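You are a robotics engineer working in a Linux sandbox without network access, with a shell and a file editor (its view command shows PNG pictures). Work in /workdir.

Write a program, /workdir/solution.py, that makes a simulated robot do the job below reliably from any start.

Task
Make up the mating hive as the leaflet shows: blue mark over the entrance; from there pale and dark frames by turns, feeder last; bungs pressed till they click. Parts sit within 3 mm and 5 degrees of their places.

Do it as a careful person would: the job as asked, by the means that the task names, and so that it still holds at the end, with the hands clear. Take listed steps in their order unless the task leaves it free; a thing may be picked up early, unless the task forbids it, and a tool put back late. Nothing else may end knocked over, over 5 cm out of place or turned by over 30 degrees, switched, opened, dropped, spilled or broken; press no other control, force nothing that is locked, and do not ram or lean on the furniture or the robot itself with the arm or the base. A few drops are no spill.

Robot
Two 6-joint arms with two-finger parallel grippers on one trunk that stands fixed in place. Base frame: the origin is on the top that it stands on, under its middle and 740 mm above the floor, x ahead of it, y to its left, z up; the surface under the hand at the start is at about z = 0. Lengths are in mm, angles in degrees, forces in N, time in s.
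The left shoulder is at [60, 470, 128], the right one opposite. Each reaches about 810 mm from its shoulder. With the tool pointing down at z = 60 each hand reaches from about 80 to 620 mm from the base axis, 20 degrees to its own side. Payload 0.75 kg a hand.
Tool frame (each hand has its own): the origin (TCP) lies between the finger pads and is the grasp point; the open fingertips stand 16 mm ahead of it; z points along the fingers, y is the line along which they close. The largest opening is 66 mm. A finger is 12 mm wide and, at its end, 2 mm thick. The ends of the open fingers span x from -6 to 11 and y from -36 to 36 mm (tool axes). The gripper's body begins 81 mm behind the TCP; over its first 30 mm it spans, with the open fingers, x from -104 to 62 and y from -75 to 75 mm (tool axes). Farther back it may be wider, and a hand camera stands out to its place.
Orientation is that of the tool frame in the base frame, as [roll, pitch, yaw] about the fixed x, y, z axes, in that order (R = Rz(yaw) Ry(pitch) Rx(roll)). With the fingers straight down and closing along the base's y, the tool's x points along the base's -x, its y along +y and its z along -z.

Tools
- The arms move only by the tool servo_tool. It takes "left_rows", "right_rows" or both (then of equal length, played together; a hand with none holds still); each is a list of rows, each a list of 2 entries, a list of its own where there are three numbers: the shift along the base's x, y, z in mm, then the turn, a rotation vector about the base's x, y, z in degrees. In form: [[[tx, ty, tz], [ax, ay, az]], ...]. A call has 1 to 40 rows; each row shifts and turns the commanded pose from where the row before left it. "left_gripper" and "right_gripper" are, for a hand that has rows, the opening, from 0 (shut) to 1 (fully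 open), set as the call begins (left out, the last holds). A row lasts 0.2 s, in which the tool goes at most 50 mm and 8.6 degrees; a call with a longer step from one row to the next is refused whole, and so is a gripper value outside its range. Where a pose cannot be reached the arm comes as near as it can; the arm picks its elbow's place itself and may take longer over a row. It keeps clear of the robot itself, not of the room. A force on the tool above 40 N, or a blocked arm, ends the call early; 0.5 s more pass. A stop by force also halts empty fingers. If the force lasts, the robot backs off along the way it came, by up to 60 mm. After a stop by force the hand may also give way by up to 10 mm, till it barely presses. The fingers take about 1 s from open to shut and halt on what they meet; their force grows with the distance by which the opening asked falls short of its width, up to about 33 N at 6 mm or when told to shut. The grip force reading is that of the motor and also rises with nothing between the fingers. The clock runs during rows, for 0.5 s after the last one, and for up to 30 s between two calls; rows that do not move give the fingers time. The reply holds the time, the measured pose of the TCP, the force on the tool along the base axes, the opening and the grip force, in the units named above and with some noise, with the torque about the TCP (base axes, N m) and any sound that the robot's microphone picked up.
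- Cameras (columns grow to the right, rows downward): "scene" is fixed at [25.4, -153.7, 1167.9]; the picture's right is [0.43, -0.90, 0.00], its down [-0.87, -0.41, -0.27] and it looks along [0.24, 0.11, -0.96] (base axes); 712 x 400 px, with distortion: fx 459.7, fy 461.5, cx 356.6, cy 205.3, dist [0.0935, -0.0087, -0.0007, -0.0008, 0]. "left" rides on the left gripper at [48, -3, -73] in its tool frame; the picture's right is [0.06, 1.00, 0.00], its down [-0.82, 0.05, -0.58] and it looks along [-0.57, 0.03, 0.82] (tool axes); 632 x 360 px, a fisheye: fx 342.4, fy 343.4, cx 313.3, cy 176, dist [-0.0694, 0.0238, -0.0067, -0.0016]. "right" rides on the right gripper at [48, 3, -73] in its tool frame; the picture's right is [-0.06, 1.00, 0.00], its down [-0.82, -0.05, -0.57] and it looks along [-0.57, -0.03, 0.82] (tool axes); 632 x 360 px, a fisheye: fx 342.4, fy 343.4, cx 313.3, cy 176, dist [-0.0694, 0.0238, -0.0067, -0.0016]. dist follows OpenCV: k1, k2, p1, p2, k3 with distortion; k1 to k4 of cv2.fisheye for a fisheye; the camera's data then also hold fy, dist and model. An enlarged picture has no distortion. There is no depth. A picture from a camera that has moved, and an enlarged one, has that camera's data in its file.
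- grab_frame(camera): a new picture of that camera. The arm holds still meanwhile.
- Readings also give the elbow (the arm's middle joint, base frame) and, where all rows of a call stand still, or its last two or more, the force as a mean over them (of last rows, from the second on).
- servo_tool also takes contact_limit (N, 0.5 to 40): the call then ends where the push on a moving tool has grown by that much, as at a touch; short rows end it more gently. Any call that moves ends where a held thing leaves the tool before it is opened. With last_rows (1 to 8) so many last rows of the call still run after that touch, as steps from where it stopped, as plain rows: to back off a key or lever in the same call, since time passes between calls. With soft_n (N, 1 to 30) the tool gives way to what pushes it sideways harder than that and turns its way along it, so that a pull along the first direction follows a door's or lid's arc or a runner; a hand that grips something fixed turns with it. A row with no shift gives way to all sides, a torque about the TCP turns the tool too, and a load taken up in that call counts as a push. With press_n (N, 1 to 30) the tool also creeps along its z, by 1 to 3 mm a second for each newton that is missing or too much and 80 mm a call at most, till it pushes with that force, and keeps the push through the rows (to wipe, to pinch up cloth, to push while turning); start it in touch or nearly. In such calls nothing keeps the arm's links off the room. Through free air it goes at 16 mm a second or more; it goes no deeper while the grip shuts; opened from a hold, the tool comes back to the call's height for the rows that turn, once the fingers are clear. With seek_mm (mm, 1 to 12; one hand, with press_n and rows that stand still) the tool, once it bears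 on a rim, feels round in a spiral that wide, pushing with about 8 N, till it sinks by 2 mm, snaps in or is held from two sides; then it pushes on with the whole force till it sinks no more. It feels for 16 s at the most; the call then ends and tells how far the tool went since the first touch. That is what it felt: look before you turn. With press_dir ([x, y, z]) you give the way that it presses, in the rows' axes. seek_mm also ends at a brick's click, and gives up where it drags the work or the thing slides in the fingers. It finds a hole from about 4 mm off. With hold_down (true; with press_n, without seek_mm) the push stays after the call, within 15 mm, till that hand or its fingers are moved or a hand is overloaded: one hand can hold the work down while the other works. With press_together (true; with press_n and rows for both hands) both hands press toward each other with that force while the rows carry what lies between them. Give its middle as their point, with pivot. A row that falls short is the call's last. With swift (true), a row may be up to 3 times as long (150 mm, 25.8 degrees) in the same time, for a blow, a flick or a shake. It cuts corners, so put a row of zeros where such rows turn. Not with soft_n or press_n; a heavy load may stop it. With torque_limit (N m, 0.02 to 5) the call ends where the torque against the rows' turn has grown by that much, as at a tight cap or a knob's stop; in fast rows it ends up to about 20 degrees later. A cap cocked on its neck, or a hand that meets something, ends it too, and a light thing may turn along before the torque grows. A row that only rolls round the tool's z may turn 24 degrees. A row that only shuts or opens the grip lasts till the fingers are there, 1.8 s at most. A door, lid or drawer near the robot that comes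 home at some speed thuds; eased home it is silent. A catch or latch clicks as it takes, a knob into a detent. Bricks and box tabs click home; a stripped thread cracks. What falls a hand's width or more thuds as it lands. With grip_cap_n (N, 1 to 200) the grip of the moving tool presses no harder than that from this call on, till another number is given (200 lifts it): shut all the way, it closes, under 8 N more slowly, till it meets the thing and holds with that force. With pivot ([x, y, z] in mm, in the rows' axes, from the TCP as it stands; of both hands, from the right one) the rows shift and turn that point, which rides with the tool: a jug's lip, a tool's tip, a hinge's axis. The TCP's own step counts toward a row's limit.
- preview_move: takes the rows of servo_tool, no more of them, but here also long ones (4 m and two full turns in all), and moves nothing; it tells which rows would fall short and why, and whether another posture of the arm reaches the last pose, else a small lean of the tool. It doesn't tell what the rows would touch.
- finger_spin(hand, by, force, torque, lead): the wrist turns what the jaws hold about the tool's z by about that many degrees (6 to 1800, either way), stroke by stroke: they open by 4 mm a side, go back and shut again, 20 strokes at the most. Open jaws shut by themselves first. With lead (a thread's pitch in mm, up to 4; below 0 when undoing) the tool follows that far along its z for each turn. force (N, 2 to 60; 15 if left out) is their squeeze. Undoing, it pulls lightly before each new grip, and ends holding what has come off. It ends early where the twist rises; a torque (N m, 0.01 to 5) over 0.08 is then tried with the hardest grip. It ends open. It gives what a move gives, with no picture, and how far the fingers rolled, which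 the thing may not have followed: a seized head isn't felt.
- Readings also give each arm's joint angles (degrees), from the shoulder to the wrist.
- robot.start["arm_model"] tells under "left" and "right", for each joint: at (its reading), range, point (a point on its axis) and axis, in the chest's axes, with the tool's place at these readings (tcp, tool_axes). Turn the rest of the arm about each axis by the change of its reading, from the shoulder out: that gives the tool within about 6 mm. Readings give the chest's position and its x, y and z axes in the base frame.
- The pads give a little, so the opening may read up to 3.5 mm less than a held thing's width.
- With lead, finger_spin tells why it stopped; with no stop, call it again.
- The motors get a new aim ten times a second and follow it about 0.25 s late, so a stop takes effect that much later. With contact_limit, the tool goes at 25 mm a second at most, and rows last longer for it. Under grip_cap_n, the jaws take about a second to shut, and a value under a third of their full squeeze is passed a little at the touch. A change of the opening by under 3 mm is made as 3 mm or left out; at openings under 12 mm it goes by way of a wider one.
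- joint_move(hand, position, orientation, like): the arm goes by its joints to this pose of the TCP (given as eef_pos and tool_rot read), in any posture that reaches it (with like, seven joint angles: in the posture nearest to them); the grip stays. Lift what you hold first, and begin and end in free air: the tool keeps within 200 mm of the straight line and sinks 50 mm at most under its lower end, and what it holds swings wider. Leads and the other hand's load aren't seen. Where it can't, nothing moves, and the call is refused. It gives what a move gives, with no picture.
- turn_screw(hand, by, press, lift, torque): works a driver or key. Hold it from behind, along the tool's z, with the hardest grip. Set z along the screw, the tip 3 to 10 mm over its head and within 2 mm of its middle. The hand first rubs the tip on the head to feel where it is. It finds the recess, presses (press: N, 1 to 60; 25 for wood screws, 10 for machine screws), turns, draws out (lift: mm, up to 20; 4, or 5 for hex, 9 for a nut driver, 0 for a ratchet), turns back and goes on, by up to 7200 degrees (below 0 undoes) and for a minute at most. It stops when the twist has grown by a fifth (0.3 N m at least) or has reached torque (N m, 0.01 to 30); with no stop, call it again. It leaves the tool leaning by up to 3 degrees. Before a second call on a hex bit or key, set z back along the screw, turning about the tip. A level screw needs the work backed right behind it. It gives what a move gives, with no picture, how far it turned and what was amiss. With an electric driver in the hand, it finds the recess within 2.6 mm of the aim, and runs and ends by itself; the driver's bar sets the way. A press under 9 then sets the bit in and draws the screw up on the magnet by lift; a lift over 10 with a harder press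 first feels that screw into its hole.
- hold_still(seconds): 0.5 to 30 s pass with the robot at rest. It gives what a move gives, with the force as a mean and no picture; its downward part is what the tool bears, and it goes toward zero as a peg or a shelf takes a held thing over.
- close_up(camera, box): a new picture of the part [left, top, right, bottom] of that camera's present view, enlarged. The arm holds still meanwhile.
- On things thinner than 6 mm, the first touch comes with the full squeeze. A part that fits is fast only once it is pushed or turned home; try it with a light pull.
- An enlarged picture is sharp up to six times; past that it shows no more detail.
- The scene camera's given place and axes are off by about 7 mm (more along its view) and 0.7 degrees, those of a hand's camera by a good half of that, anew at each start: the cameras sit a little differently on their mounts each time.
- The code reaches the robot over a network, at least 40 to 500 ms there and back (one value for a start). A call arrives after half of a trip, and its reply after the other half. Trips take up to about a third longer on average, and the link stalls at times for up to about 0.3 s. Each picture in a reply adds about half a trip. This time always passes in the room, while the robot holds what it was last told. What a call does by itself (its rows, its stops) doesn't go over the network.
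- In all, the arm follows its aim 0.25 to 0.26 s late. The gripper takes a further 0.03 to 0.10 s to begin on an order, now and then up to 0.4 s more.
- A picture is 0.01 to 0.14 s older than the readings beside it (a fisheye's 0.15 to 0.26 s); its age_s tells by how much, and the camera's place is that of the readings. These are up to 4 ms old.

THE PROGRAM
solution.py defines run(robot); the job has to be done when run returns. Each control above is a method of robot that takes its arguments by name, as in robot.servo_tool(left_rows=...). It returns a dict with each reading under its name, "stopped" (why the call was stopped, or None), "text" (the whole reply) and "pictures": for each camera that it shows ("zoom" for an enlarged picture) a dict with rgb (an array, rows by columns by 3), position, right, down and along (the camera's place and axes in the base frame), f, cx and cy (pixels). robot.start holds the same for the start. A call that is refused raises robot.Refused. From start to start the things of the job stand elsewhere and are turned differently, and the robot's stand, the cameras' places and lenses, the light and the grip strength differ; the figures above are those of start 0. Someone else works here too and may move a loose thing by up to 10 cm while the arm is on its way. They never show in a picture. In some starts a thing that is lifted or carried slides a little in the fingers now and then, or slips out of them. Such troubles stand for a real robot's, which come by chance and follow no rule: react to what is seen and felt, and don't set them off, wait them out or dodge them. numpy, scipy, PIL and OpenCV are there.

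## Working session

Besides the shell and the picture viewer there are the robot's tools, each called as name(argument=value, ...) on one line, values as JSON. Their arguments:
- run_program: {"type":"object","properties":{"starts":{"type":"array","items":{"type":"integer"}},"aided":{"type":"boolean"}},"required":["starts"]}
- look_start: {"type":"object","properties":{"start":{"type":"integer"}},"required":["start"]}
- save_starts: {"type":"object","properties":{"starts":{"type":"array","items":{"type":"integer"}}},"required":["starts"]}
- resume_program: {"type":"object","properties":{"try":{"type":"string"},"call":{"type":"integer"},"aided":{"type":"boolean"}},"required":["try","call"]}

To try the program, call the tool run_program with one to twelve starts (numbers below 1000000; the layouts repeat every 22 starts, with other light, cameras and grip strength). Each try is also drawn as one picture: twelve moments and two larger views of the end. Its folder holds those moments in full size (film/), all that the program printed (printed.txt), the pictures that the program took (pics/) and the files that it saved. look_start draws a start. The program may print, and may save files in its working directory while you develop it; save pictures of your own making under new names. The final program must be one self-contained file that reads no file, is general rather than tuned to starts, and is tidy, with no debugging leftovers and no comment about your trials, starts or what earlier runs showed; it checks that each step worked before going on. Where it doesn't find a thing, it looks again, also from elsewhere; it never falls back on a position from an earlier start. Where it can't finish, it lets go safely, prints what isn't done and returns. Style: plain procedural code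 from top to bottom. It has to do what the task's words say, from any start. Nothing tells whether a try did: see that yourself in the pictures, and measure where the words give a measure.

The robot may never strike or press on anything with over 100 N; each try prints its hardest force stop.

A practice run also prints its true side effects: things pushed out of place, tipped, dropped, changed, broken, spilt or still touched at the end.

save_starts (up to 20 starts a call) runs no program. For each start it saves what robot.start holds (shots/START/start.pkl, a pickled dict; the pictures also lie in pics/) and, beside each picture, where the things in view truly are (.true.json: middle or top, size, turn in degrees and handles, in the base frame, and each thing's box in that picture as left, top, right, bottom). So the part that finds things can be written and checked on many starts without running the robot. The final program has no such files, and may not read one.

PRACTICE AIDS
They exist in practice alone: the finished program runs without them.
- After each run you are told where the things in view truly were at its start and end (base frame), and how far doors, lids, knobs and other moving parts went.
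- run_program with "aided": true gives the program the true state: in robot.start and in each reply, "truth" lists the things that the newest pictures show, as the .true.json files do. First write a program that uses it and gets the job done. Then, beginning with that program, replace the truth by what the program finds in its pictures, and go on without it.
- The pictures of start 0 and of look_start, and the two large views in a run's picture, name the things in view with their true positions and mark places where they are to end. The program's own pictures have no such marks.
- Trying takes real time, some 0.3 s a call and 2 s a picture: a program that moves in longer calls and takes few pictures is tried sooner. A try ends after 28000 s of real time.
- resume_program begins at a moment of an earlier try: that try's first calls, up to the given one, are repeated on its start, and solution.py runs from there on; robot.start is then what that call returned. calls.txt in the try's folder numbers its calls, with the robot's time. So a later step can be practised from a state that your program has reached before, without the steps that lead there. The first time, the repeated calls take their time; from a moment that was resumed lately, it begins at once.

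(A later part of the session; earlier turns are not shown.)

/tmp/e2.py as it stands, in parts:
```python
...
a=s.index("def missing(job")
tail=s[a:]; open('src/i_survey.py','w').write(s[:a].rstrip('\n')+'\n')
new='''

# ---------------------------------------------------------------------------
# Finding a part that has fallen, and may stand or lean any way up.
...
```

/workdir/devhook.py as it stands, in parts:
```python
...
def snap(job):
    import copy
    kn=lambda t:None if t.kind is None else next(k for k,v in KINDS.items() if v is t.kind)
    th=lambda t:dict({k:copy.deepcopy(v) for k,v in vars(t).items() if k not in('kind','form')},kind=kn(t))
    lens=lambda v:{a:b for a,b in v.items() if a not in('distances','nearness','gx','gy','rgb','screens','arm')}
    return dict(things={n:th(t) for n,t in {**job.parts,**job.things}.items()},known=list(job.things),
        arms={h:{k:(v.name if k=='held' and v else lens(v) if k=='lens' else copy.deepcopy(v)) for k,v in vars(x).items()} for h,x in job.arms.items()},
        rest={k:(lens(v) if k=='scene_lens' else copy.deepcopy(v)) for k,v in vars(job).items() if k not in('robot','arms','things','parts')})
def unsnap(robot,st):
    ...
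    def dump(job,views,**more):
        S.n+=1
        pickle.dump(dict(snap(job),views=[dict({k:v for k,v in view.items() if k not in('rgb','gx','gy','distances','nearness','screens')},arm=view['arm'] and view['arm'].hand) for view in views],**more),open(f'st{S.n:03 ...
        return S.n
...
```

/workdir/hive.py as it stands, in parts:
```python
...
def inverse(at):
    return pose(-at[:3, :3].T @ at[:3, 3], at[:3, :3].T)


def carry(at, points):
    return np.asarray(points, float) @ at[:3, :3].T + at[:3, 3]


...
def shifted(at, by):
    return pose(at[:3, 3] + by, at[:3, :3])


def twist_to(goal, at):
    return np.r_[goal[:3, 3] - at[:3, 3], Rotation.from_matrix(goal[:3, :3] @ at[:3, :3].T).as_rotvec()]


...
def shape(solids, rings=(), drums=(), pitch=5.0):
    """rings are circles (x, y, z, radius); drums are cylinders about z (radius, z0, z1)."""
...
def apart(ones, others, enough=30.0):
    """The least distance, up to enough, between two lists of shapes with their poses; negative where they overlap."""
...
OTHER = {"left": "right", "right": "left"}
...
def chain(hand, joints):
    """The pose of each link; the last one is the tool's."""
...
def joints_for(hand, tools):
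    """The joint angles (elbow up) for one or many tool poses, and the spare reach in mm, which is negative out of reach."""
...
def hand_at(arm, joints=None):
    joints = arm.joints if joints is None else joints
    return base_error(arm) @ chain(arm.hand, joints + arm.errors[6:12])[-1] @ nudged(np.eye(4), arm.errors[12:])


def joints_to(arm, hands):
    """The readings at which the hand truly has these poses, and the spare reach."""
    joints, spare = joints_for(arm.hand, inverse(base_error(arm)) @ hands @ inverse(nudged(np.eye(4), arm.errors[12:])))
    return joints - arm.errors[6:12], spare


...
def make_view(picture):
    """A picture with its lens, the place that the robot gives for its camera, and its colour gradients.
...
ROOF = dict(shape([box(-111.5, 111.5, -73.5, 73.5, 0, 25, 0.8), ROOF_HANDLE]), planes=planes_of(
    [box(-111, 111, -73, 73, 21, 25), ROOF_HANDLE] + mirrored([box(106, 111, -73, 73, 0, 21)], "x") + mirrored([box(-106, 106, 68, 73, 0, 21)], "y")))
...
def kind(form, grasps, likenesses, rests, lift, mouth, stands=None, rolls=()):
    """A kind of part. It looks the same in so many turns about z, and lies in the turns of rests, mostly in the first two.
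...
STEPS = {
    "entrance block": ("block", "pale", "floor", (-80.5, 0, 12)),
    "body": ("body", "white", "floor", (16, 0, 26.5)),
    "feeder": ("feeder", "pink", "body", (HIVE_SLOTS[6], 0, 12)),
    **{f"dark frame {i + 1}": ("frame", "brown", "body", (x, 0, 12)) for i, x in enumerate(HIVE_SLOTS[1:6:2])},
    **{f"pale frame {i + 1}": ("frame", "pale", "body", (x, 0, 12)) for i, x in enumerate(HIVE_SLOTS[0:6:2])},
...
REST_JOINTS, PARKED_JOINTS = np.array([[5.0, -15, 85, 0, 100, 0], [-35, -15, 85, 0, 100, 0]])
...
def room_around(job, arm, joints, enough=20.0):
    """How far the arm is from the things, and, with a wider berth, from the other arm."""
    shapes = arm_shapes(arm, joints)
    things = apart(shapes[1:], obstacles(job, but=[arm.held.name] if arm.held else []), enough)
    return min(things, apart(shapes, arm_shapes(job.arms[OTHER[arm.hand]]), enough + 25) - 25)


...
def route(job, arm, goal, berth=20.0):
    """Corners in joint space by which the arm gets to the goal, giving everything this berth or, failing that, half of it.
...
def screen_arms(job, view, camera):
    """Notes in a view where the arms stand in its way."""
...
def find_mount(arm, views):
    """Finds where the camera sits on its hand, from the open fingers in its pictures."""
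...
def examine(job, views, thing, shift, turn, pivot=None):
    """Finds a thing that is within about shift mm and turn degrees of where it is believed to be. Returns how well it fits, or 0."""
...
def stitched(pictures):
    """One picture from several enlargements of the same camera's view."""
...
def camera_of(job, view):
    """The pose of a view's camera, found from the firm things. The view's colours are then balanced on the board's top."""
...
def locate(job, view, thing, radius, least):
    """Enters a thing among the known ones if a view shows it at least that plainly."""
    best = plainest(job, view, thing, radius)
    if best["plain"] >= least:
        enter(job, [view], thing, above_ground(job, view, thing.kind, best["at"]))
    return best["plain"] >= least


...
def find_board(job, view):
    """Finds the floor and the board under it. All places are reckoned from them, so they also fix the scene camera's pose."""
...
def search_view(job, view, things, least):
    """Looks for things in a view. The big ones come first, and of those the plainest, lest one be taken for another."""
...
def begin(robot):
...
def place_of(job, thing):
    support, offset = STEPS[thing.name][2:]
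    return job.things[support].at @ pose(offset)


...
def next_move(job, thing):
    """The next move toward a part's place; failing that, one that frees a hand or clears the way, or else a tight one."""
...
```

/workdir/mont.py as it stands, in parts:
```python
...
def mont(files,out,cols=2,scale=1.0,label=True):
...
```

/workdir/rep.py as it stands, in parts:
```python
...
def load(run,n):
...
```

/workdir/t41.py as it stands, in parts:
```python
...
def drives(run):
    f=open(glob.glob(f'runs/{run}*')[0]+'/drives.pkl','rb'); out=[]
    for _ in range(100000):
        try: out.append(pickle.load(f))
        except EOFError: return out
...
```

```bash
cd /workdir; cmp solution.py solution_clean_050.py; ls runs/050_start339 | head; cat runs/050_start339/printed.txt; grep -n "hold_still" runs/050_start339/calls.txt | tr '\n' ';'; echo; grep -v -E "s (servo_tool|close_up|grab_frame|preview_move|joint_move|hold_still)$" runs/050_start339/calls.txt | head; for s in 330 333 342; do echo $s; grep -n "hold_still" runs/050_start$s/calls.txt | tr '\n' ';'; done; cat around.py
```

```text
calls.txt
film
film.png
pics
printed.txt
solution.py
Not done: roof (no hand can bring the roof to its place).
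430:430 812.1 s hold_still;837:837 1828.1 s hold_still;841:841 1833.4 s hold_still;945:945 2132.8 s hold_still;956:956 2152.2 s hold_still;1084:1084 2475.0 s hold_still;1160:1160 2673.9 s hold_still;
330
97:97 217.8 s hold_still;333
87:87 278.9 s hold_still;372:372 850.6 s hold_still;342
# pictures around a call: python3 around.py RUN first_call last_call out
import sys,glob,os,cv2,numpy as np,mont
d=glob.glob(f'/workdir/runs/{sys.argv[1]}*')[0]
L=[l.split() for l in open(d+'/calls.txt')]; calls=[(int(l[0]),l[1]) for l in L if l[3] in('grab_frame','close_up')]
files=sorted((f for f in glob.glob(d+'/pics/*.png') if not os.path.basename(f).startswith('000_')),key=lambda f:int(os.path.basename(f).split('_')[0]))
ims=[]
for (c,t),f in zip(calls[-len(files):],files):
    if int(sys.argv[2])<=c<=int(sys.argv[3]):
        im=cv2.imread(f); im=cv2.resize(im,(356,200),interpolation=cv2.INTER_AREA); cv2.putText(im,f'c{c} {t}s {os.path.basename(f)}',(2,14),0,.5,(0,255,255),1); ims.append(im)
mont.mont(ims,sys.argv[4],4)
```

View /workdir/runs/050_start339/film.png

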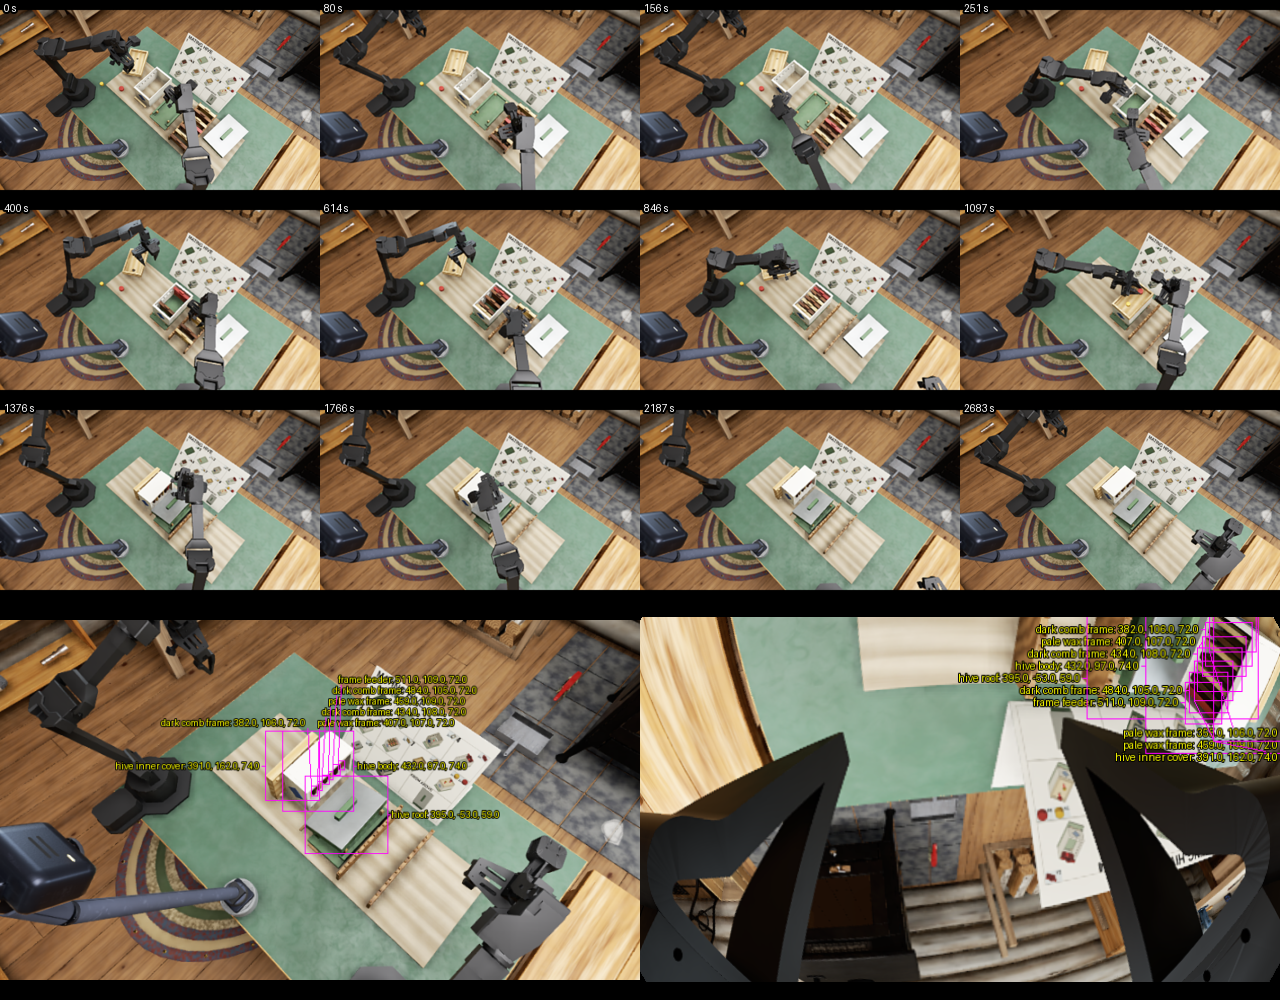

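```bash
cd /workdir && awk '$2>1085 && $2<1260' runs/050_start339/calls.txt | awk '{printf "%s:%s:%s ",$1,$2,substr($4,1,5)}'; a=$(awk '$2>1085{print $1; exit}' runs/050_start339/calls.txt); b=$(awk '$2>1260{print $1; exit}' runs/050_start339/calls.txt); timeout 100 python3 around.py 050_start339 $a $b v/a.jpg
```

```text
562:1086.9:servo 563:1088.7:servo 564:1088.8:grab_ 565:1089.0:close 566:1091.6:servo 567:1092.9:servo 568:1094.1:servo 569:1095.4:servo 570:1096.9:servo 571:1098.3:servo 572:1099.6:servo 573:1100.9:servo 574:1102.4:servo 575:1103.8:servo 576:1105.3:servo 577:1106.4:servo 578:1107.4:servo 579:1108.7:servo 580:1109.8:servo 581:1110.8:servo 582:1111.9:servo 583:1114.4:servo 584:1114.6:grab_ 585:1114.9:close 586:1125.1:servo 587:1126.0:servo 588:1128.8:servo 589:1128.9:grab_ 590:1129.2:close 591:1132.2:servo 592:1134.0:servo 593:1135.6:servo 594:1137.3:servo 595:1138.3:servo 596:1139.4:servo 597:1140.5:servo 598:1141.6:servo 599:1142.6:servo 600:1143.7:servo 601:1144.8:servo 602:1145.9:servo 603:1147.0:servo 604:1149.6:servo 605:1149.8:grab_ 606:1150.0:close 607:1153.0:servo 608:1159.1:servo 609:1159.3:grab_ 610:1161.7:servo 611:1163.6:servo 612:1165.7:servo 613:1166.9:servo 614:1169.0:servo 615:1171.6:servo 616:1174.9:servo 617:1178.1:servo 618:1179.4:servo 619:1179.6:grab_ 620:1179.8:close 621:1183.1:servo 622:1184.4:servo 623:1185.6:servo 624:1186.9:servo 625:1188.4:servo 626:1189.8:servo 627:1191.3:servo 628:1192.8:servo 629:1194.3:servo 630:1195.3:servo 631:1196.6:servo 632:1197.6:servo 633:1198.7:servo 634:1201.2:servo 635:1201.4:grab_ 636:1201.6:close 637:1209.4:servo 638:1218.2:servo 639:1219.6:servo 640:1219.8:close 641:1220.0:close 642:1220.3:close 643:1220.5:close 644:1220.7:close 645:1221.0:close 646:1221.2:close 647:1221.5:close 648:1221.7:close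 649:1227.6:servo 650:1227.7:grab_ 651:1231.2:servo 652:1231.4:grab_ 653:1234.2:servo 654:1234.3:grab_ 655:1241.0:servo 656:1246.0:servo 657:1246.2:grab_ 658:1252.1:servo 659:1252.2:grab_ 
```

View /workdir/v/a.jpg

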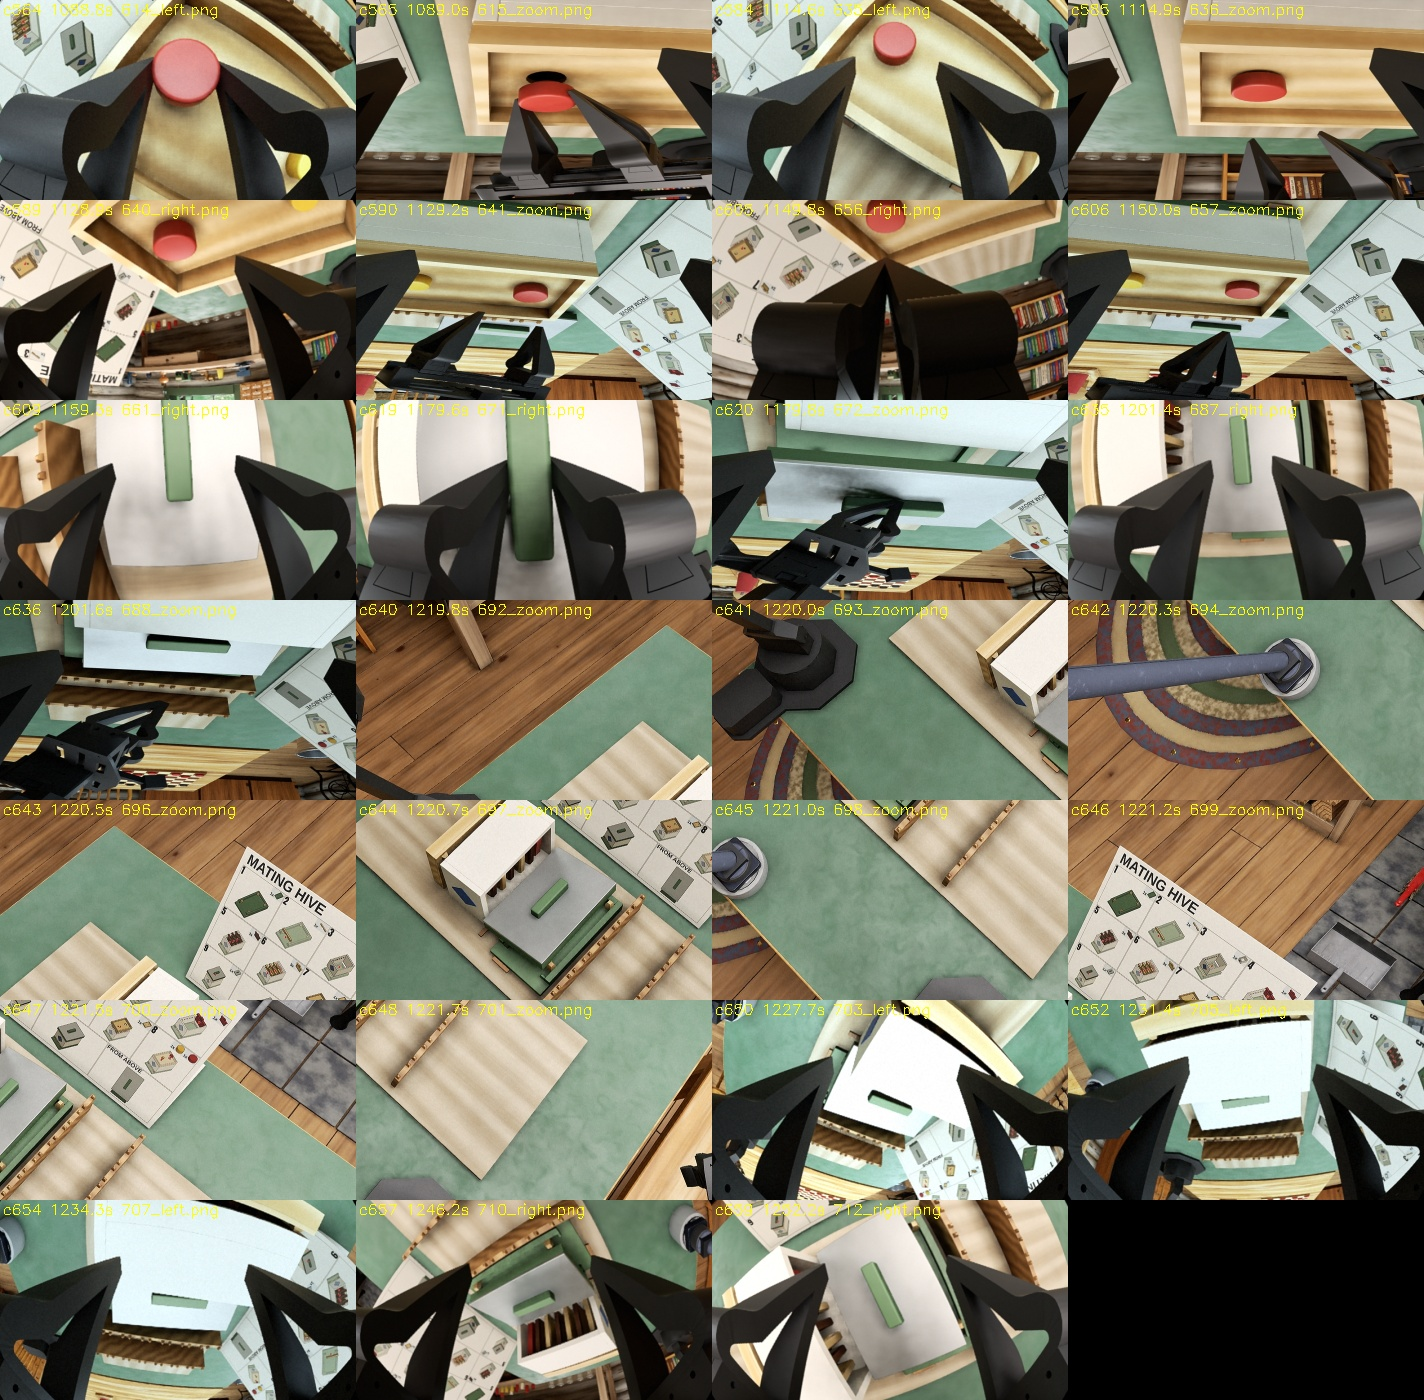

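```bash
cd /workdir && cat > t71.py <<'EOF'
from rep import *
import os,sys,mont
def files(D):
    L=[l.split() for l in open(D+'/calls.txt')]
    return dict(zip([int(l[0]) for l in L if l[3] in('grab_frame','close_up')],sorted((f for f in glob.glob('/workdir/'+D+'/pics/*.png') if not os.path.basename(f).startswith('000_')),key=lambda f:int(os.path.basename(f).split('_')[0]))))
if __name__=='__main__':
    F=files('runs/050_start339'); G=files('runs/050_start342'); g=sorted(G)[-5:]
    ims=[]
    for f in [F[609],F[619],F[620],G[g[0]],G[g[1]],G[g[2]]]:
        j=json.load(open(f[:-3]+'json')); print(f[-30:],np.round(j['position']),np.round(j['along'],2))
        im=cv2.imread(f); ims.append(cv2.copyMakeBorder(im,0,632-im.shape[0],0,0,0))
    for c in (605,606): j=json.load(open(F[c][:-3]+'json')); print(c,np.round(j['position']),np.round(j['along'],2))
    mont.mont(ims,'v/a.jpg',3)
EOF
timeout 100 python3 t71.py; tail -32 runs/050_start342/calls.txt | awk '{printf "%s:%s:%s ",$1,$2,substr($4,1,5)}'
```

```text
50_start339/pics/661_right.png [ 464. -368.  194.] [-0.13 -0.12 -0.98]
50_start339/pics/671_right.png [392. -36. 309.] [-0.04 -0.08 -1.  ]
050_start339/pics/672_zoom.png [331. 232. 399.] [ 0.2  -0.79 -0.58]
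50_start342/pics/653_right.png [ 395. -428.  189.] [ 0.06  0.27 -0.96]
50_start342/pics/669_right.png [409. -62. 290.] [-0.31  0.05 -0.95]
050_start342/pics/670_zoom.png [331. 229. 401.] [ 0.19 -0.79 -0.58]
605 [ 400. -128.  269.] [ 0.5   0.71 -0.5 ]
606 [393. 233. 370.] [ 0.22 -0.79 -0.57]
609:1201.3:servo 610:1202.6:servo 611:1204.7:servo 612:1205.8:servo 613:1207.9:servo 614:1210.8:servo 615:1214.0:servo 616:1217.0:servo 617:1220.2:servo 618:1221.7:servo 619:1221.8:grab_ 620:1222.2:close 621:1224.7:servo 622:1226.0:servo 623:1227.3:servo 624:1228.7:servo 625:1230.0:servo 626:1231.3:servo 627:1232.6:servo 628:1234.1:servo 629:1235.6:servo 630:1237.3:servo 631:1239.0:servo 632:1240.5:servo 633:1241.6:servo 634:1242.7:servo 635:1243.8:servo 636:1246.5:servo 637:1246.7:grab_ 638:1247.0:close 639:1253.1:servo 640:1260.9:servo 
```

View /workdir/v/a.jpg

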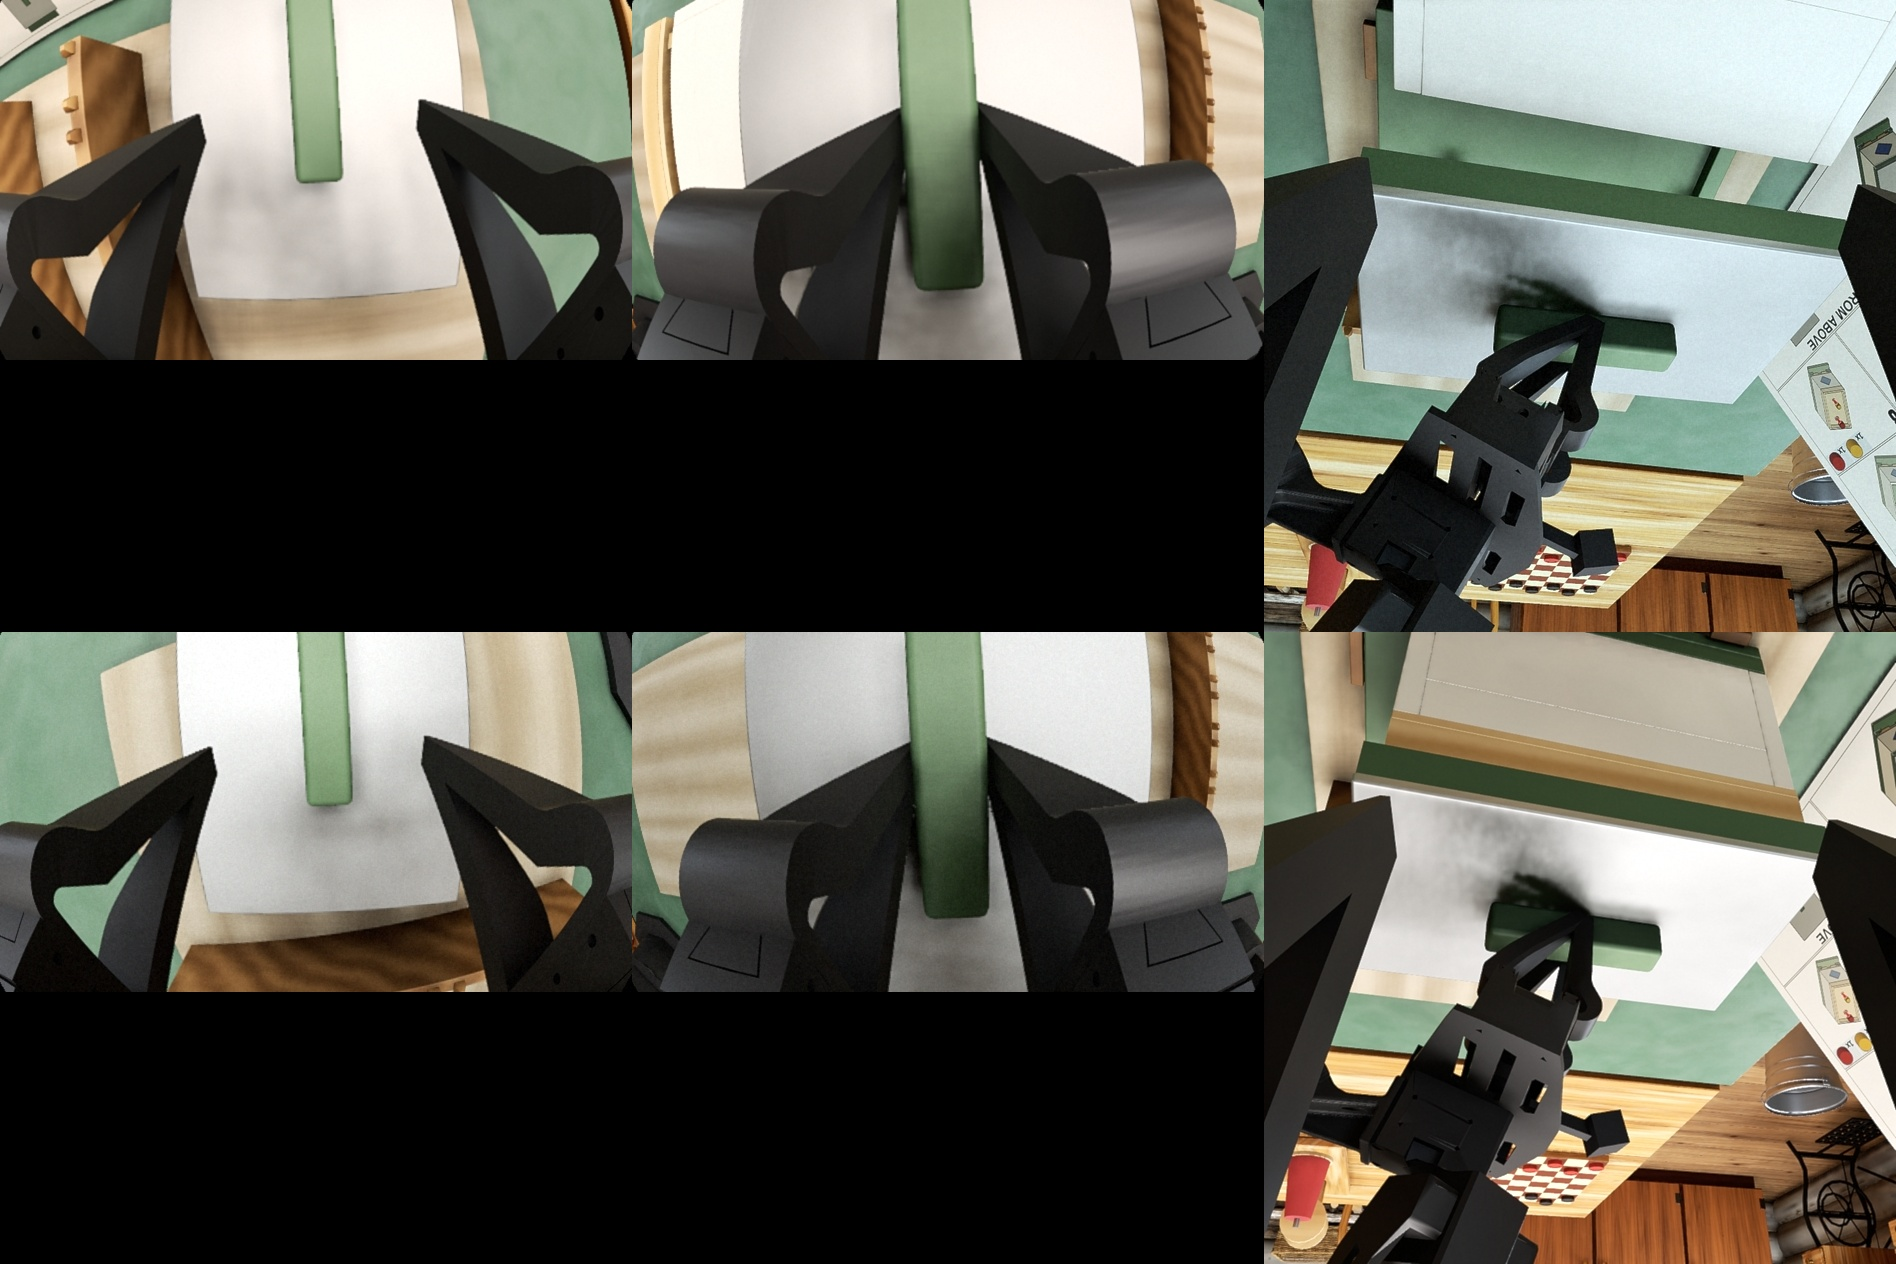

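save_starts(starts=[339])

```text
shots/339: start.pkl, pics/000_scene.true.json, pics/000_right.true.json, pics/000_left.true.json
```

```bash
cd /workdir && cat > off339.py <<'EOF'
from t71 import *
FILES=files('runs/050_start339')
pic=lambda c:dict(json.load(open(FILES[c][:-3]+'json')),rgb=cv2.imread(FILES[c])[...,::-1])
def hv(job,c):
    arm=job.arms['left' if 'left' in FILES[c] else 'right']; v=make_view(pic(c)); job.arms[OTHER[arm.hand]].joints=PARKED_JOINTS
    arm.joints=joints_for(arm.hand,v['given']@inverse(arm.given_mount))[0]
    return screen_arms(job,dict(v,arm=arm,joints=arm.joints),hand_at(arm)@arm.mount)
def sv(job,c):
    for a in job.arms.values(): a.joints=PARKED_JOINTS
    return screen_arms(job,dict(make_view(stitched([pic(k) for k in range(c,c+9)])),arm=None),job.scene_camera)
class R:
    def preview_move(s,**k): return {'text':''}
get=lambda:unsnap(R(),pickle.load(open('/workdir/job339.pkl','rb')))
if __name__=='__main__':
    job=begin(SimpleNamespace(start=pickle.load(open('shots/339/start.pkl','rb')))); C=sorted(FILES); v=sv(job,C[0]); print(find_board(job,v)); search_view(job,v,job.parts.values(),.3)
    for h,arm in job.arms.items():
        views=[arm.lens]
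        for c in [c for c in C[9:22] if h in FILES[c] and h=='right']:
            views.append(hv(job,c))
            if len(views)<4: find_mount(arm,views)
            examine(job,[views[-1]],job.things['floor'],(1,1,.2),(.1,.1,.5))
            if len(arm.sightings)==5: break
    for n in list(STEPS)[:-1]:
        t=job.things[n]=job.parts[n]; t.at=place_of(job,t); t.done=True; t.firm=n in('body','inner cover')
    arm=job.arms['right']
    for c in (589,605,609):
        v=hv(job,c); b=hand_at(arm); camera_of(job,v); print(c,len(arm.sightings),twist_to(hand_at(arm),b).round(2),arm.errors.round(1))
    print(locate(job,v,job.parts['roof'],130,.27),job.parts['roof'].at.round(2))
    pickle.dump(snap(job),open('job339.pkl','wb'))
EOF
cat > t72.py <<'EOF'
from off339 import *
np.set_printoptions(suppress=True,linewidth=200)
job=get(); arm=job.arms['right']; L=job.arms['left']; roof=job.parts['roof']
L.joints=joints_for('left',make_view(pic(620))['given']@inverse(L.given_mount))[0]
m=next_move(job,roof); print(m.arm.hand,m.lift,m.last)
arm.held,arm.grip,arm.width=roof,inverse(m.like_grasp),19
goal=joints_to(arm,shifted(m.hand,(0,0,roof.kind.lift)))[0]; arm.joints=joints_to(arm,shifted(roof.at@m.grasp,(0,0,m.lift)))[0]
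print('seen at 619',joints_for('right',make_view(pic(619))['given']@inverse(arm.given_mount))[0].round(1))
print(arm.joints.round(1),goal.round(1),room_around(job,arm,arm.joints),room_around(job,arm,goal))
H=[(t.form,t.at) for n,t in job.things.items() if n in('body','inner cover','red bung','yellow bung')]
seen=[]
for k in range(6):
    arm.sightings.append(arm.sightings[-1]); C=route(job,arm,goal)
    if any(len(C)==len(s) and np.allclose(C,s) for s in seen): continue
    seen.append(C); print(C.round(1))
    for a,b in zip(C,C[1:]):
        for q in np.linspace(a,b,12):
            at=hand_at(arm,q)@arm.grip; print('  ',at[:3,3].round(),'tilt',round(np.degrees(np.arccos(at[2,2]))),'low',carry(at,ROOF['corners'])[:,2].min().round(),'room',round(apart([(ROOF,at)],H,99),1),round(room_around(job,arm,q),1))
EOF
time timeout 200 python3 off339.py && time timeout 100 python3 t72.py
```

```text
True
589 6 [ 0.2   0.43 -0.89 -0.   -0.   -0.  ] [  3.6 -25.2   3.7   0.    0.   -0.   -1.9   0.   -0.9  10.   -1.9  -1.5   2.    0.4  -2.3  -0.   -0.   -0. ]
605 7 [ 0.33 -0.14 -0.74 -0.   -0.   -0.  ] [  3.3 -25.1   3.8   0.    0.   -0.   -1.9   0.1  -0.9  10.   -1.9  -1.5   2.3   0.3  -1.9  -0.   -0.   -0. ]
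609 8 [-2.22  1.38 -0.2   0.   -0.    0.  ] [  4.2 -24.2   4.2   0.    0.   -0.   -1.8  -0.2  -0.3   9.9  -2.2  -1.5   2.    0.1  -3.8  -0.   -0.   -0. ]
True [[  -1.     -0.08   -0.    485.84]
 [   0.08   -1.      0.   -399.85]
 [  -0.      0.      1.     10.34]
 [   0.      0.      0.      1.  ]]
right 36 True
seen at 619 [  63.4   30.    54.   -32.    86.6 -118.3]
[  18.5    7.7  110.7  -20.8   45.7 -150.8] [  61.7   32.7   46.4  -27.4   92.9 -121.6] -30.90222853317394 16.19999815231391
[[  18.5    7.7  110.7  -20.8   45.7 -150.8]
 [  18.8    5.5  108.5  -20.7   49.8 -151.4]
 [  26.     8.2   92.4  -21.    64.1 -148.1]
 [  61.7   32.7   46.4  -27.4   92.9 -121.6]]
   [ 486. -400.   46.] tilt 0 low 46.0 room 99 -30.9
   [ 486. -400.   49.] tilt 0 low 48.0 room 99 -30.2
   [ 486. -400.   51.] tilt 0 low 51.0 room 99 -29.6
   [ 486. -400.   53.] tilt 0 low 53.0 room 99 -28.9
   [ 486. -400.   55.] tilt 0 low 55.0 room 99 -28.2
   [ 486. -400.   58.] tilt 0 low 57.0 room 99 -27.5
   [ 486. -400.   60.] tilt 0 low 59.0 room 99 -26.7
   [ 486. -400.   62.] tilt 0 low 61.0 room 99 -26.0
   [ 486. -400.   65.] tilt 0 low 64.0 room 99 -25.2
   [ 486. -400.   67.] tilt 0 low 66.0 room 99 -24.5
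   [ 486. -400.   69.] tilt 1 low 68.0 room 99 -23.7
   [ 486. -400.   71.] tilt 1 low 70.0 room 99 -22.9
   [ 486. -400.   71.] tilt 1 low 70.0 room 99 -22.9
   [ 489. -395.   77.] tilt 1 low 76.0 room 99 -23.2
   [ 491. -390.   83.] tilt 1 low 81.0 room 99 -23.4
   [ 493. -384.   88.] tilt 1 low 87.0 room 99 -23.4
   [ 495. -379.   94.] tilt 1 low 92.0 room 99 -23.1
   [ 496. -374.  100.] tilt 1 low 98.0 room 99 -22.7
   [ 498. -369.  105.] tilt 1 low 104.0 room 99 -22.1
   [ 499. -363.  111.] tilt 1 low 110.0 room 99 -21.2
   [ 500. -358.  117.] tilt 1 low 116.0 room 99 -20.2
   [ 501. -353.  123.] tilt 1 low 121.0 room 99 -19.0
   [ 501. -347.  129.] tilt 1 low 127.0 room 99 -17.6
   [ 502. -342.  134.] tilt 1 low 133.0 room 99 -16.0
   [ 502. -342.  134.] tilt 1 low 133.0 room 99 -16.0
   [ 503. -315.  140.] tilt 0 low 139.0 room 99 -14.8
   [ 502. -288.  146.] tilt 0 low 145.0 room 83.1 -11.7
   [ 498. -261.  151.] tilt 0 low 150.0 room 58.3 -6.7
   [ 493. -233.  156.] tilt 0 low 155.0 room 32.9 0.3
   [ 485. -206.  160.] tilt 0 low 159.0 room 6.8 6.8
   [ 475. -180.  164.] tilt 0 low 164.0 room 0.3 0.3
   [ 463. -154.  168.] tilt 0 low 167.0 room 4.1 4.1
   [ 449. -129.  172.] tilt 0 low 171.0 room 7.5 7.5
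   [ 432. -104.  175.] tilt 0 low 174.0 room 10.7 10.7
   [414. -81. 178.] tilt 0 low 177.0 room 13.6 13.6
   [394. -60. 180.] tilt 0 low 180.0 room 16.2 16.2
real	0m29.877s
user	0m29.259s
sys	0m0.664s

real	0m3.204s
user	0m3.311s
sys	0m0.070s
```

```bash
cd /workdir && cat > t73.py <<'EOF'
# end errors of the carries in logged runs
from hive import *
import pickle,glob
np.set_printoptions(suppress=True,linewidth=200)
for f in sorted(glob.glob('runs/0[34]*/drives.pkl')):
    R=[]
    with open(f,'rb') as h:
        try:
            for _ in range(5000): R.append(pickle.load(h))
        except EOFError: pass
    out=[]
    for r in R:
        if r['held']=='roof' and ('travel' in r['by'] or 'take' in r['by']):
            e=chain(r['hand'],r['q1'])[-1][:3,3]-chain(r['hand'],r['path'][-1])[-1][:3,3]
            d=np.sign(r['path'][-1]-r['path'][0])[1:3]
            out.append(f"{r['by'][-1][0]}{''.join('+' if x>0 else '-' for x in d)} dz{e[2]:.0f} L{r['lead'][:,1].round(1)}{r['lead'][:,2].round(1)}")
    if out: print(f[5:18],' | '.join(out[:4]))
EOF
timeout 100 python3 t73.py; sed -n 127,156p hive.py
```

```text
031_start24/d g-- dz-3 L[-2.2 -0.1][-1.   0.2] | t-- dz-2 L[-2.7 -0.5][-0.6  0.4] | t-- dz4 L[-3.  -0.7][-0.2  0.7] | t+- dz-3 L[-2.6 -0.4][-0.4  0.5]
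032_start29/d g-- dz-1 L[-2.   0.1][-1.  -0.1] | t+- dz-1 L[-2.1  0.1][-1.1 -0.1] | t-- dz2 L[-2.1  0.1][-1.3 -0.2] | t+- dz-5 L[-2.2  0. ][-0.8  0.1]
032_start32/d g-- dz-3 L[-1.7 -0.2][-1.1 -0.2] | t-- dz-2 L[-2.2 -0.5][-1.  -0.1] | t-- dz1 L[-2.1 -0.5][-1.4 -0.4] | t+- dz-0 L[-2.1 -0.5][-1.2 -0.3]
032_start36/d g-- dz-2 L[-2.1 -0.1][-1.2 -0.1] | t+- dz-3 L[-2.3 -0.2][-1.2 -0.1] | t++ dz-7 L[-2.1  0. ][-2.1 -0.7]
032_start62/d g-- dz-6 L[-2.6 -0.5][0.4 1.1] | t-- dz-1 L[-3.  -0.8][0.2 1. ] | t+- dz-2 L[-2.9 -0.6][-0.1  0.8] | t+- dz0 L[-3.1 -0.9][0.2 1. ]
033_start22/d g-- dz-2 L[-2.8 -0.4][-0.1  0. ] | t-- dz-1 L[-2.7 -0.4][-0.6 -0.3] | t+- dz-5 L[-2.7 -0.3][-0.8 -0.5] | t+- dz-0 L[-2.9 -0.6][-0.9 -0.6]
033_start39/d g-- dz-3 L[-2.1 -0.3][-0.3  0.6] | t-- dz-0 L[-2.3 -0.4][-0.5  0.4] | t+- dz-1 L[-2.6 -0.6][-0.1  0.7] | t+- dz-2 L[-2.7 -0.8][-0.1  0.7]
033_start41/d g-- dz0 L[-2.5 -0.8][-1.1  0.5] | t-- dz1 L[-2.8 -1. ][-0.6  0.8] | t+- dz-1 L[-2.6 -0.9][-0.7  0.8] | t+- dz0 L[-2.2 -0.4][-1.6  0.2]
034_start52/d g-- dz-5 L[-2.5 -0.4][0.1 0.7] | t-- dz3 L[-2.8 -0.6][-0.2  0.4] | t+- dz-3 L[-3.1 -0.9][0.8 1.2]
034_start55/d g-- dz-3 L[-2.6 -0.7][-0.1  0.8] | t-- dz-3 L[-2.9 -0.9][-0.2  0.7] | t-- dz-1 L[-3.  -0.9][-0.4  0.6] | t+- dz3 L[-3.1 -1. ][-0.4  0.5]
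034_start57/d g-- dz-3 L[-2.5 -0.4][-0.3  0.2] | t-- dz3 L[-2.5 -0.4][-0.8 -0.2] | t+- dz-7 L[-2. -0.][-0.8 -0.2]
034_start59/d g-- dz-2 L[-2.2 -0. ][-1.3 -0.1] | t-+ dz2 L[-2.5 -0.3][-1.1 -0. ] | t+- dz-2 L[-2.1  0. ][-1.2 -0.2] | t+- dz-2 L[-2.3 -0.2][-1.2 -0.2]
035_start23/d g-- dz-3 L[-2.2 -0.1][-0.4  0.3] | t-- dz1 L[-2.4 -0.2][-0.7  0.1]
035_start31/d g-- dz-4 L[-1.9 -0.3][-1.  -0.5] | t+- dz-2 L[-2.  -0.4][-1.4 -0.8] | t+- dz-1 L[-2.  -0.2][-1.7 -1. ]
035_start49/d g-- dz-6 L[-1.7 -0.1][-0.6 -0.1] | t-- dz-1 L[-2.2 -0.4][-0.9 -0.3] | t-- dz4 L[-2.3 -0.4][-0.9 -0.3] | t+- dz-3 L[-2.  -0.3][-0.6 -0.1]
035_start60/d g-- dz-1 L[-2.  -0.1][-1.  0.] | t-- dz0 L[-2.1 -0.2][-1.1 -0. ] | t+- dz-4 L[-1.7  0.1][-1.3 -0.2]
037_start47/d g-- dz-8 L[-1.6 -0.5][-0.2  0.5]
037_start54/d g-- dz-3 L[-1.8 -0.2][-0.8  0.1]
037_start63/d g-- dz-1 L[-1.9 -0.1][-0.9  0.1] | g-- dz-4 L[-2.1 -0.2][-0.7  0.2] | t-- dz-1 L[-2.4 -0.4][-0.8  0.1] | t++ dz0 L[-2.3 -0.3][-1.2 -0.1]
037_start79/d g-- dz-3 L[-2.3 -0.3][-0.6  0.2]
038_start46/d g-- dz-6 L[-2. -0.][-0.7 -0. ] | g-- dz-11 L[-1.5 -0.2][-0.5 -0.1] | t+- dz2 L[-2.4 -0.8][-0.9 -0.3] | t+- dz-1 L[-2.2 -0.5][-0.8 -0.3]
038_start53/d g-- dz-6 L[-1.9 -0. ][-0.6 -0.1] | g+- dz-4 L[-1.3 -0.3][-0.8  0.1] | t-+ dz-8 L[-1.3 -0.4][-1.3 -0.3]
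038_start61/d g-- dz-4 L[-2.  -0.3][-0.7  0.2] | t-- dz-1 L[-2.4 -0.7][-0.7  0.1] | t+- dz2 L[-2.3 -0.6][-1.  -0.1] | t+- dz0 L[-2.3 -0.5][-0.8  0.1]
038_start78/d g-- dz-1 L[-2.4 -0.1][-0.7 -0.2] | g-- dz-8 L[-1.6 -0. ][-0.8 -0.1] | t-- dz-2 L[-2.6 -0.7][-0.7  0. ] | t+- dz2 L[-2.6 -0.8][-0.8 -0.1]
043_start111/ g-- dz-1 L[-2.4 -0.3][-0.9  0.1] | t-- dz0 L[-2.6 -0.4][-0.8  0.2] | t+- dz0 L[-2.3 -0.2][-1.1 -0. ] | t+- dz-1 L[-2.3 -0.2][-1.1 -0.1]
043_start115/ g-- dz-7 L[-1.8 -0.2][-0.5  0.1] | t-- dz-3 L[-2.4 -0.6][-0.6 -0. ] | t+- dz2 L[-2.6 -0.7][-0.8 -0.1] | t++ dz-2 L[-2.3 -0.4][-1.1 -0.3]
043_start133/ g-- dz-3 L[-2.3 -0.1][-1.  -0.4] | t-- dz1 L[-2.4 -0.2][-1.3 -0.6] | t+- dz-1 L[-2.3 -0.1][-1.3 -0.7] | t+- dz-1 L[-2.4 -0.2][-1.3 -0.7]
043_start20/d g-- dz-3 L[-1.4  0.4][-0.2  0.2] | t-- dz-1 L[-1.4  0.4][-0.5 -0. ] | t-- dz0 L[-1.6  0.3][-0.6 -0.1] | t+- dz-2 L[-1.6  0.3][-0.6 -0.1]
def shape(solids, rings=(), drums=(), pitch=5.0):
    """rings are circles (x, y, z, radius); drums are cylinders about z (radius, z0, z1)."""
    points, ways = [np.zeros((0, 3))], [np.zeros((0, 3))]
    planes = planes_of(solids) if solids else None
    for index, solid in enumerate(solids):
        for a, b, one, other in EDGES:
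            length = np.linalg.norm(solid[b] - solid[a])
            if length < 3.5:
                continue
            count = max(2, int(round(length / pitch)))
            share = (np.arange(count) + 0.5) / count
            along = solid[a] + share[:, None] * (solid[b] - solid[a])
            first, second = planes[index, one, :3], planes[index, other, :3]
            filled = sum(depth_in(planes, along + 0.3 * side) > 0 for side in (first - second, second - first, first + second))
            real = filled % 2 == 0
            points.append(along[real])
            ways.append(np.tile((solid[b] - solid[a]) / length, (real.sum(), 1)))
    solids, rings = list(solids), list(rings)
    for radius, z0, z1 in drums:
        rings += [(0, 0, z0, radius), (0, 0, z1, radius)]
        slab = box(-0.966 * radius, 0.966 * radius, -0.258 * radius, 0.258 * radius, z0, z1)
        solids += [slab @ spin("z", angle).T for angle in range(0, 180, 30)]
    for x, y, z, radius in rings:
        angle = np.arange(32) * np.pi / 16
        points.append(np.c_[x + radius * np.cos(angle), y + radius * np.sin(angle), np.full(32, z)])
        ways.append(np.c_[-np.sin(angle), np.cos(angle), np.zeros(32)])
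    corners = np.concatenate(solids)
    return {"planes": planes_of(solids), "points": np.concatenate(points), "ways": np.concatenate(ways), "drums": drums,
            "corners": corners, "hull": np.concatenate(points + [corners]), "low": corners.min(0), "high": corners.max(0)}
```

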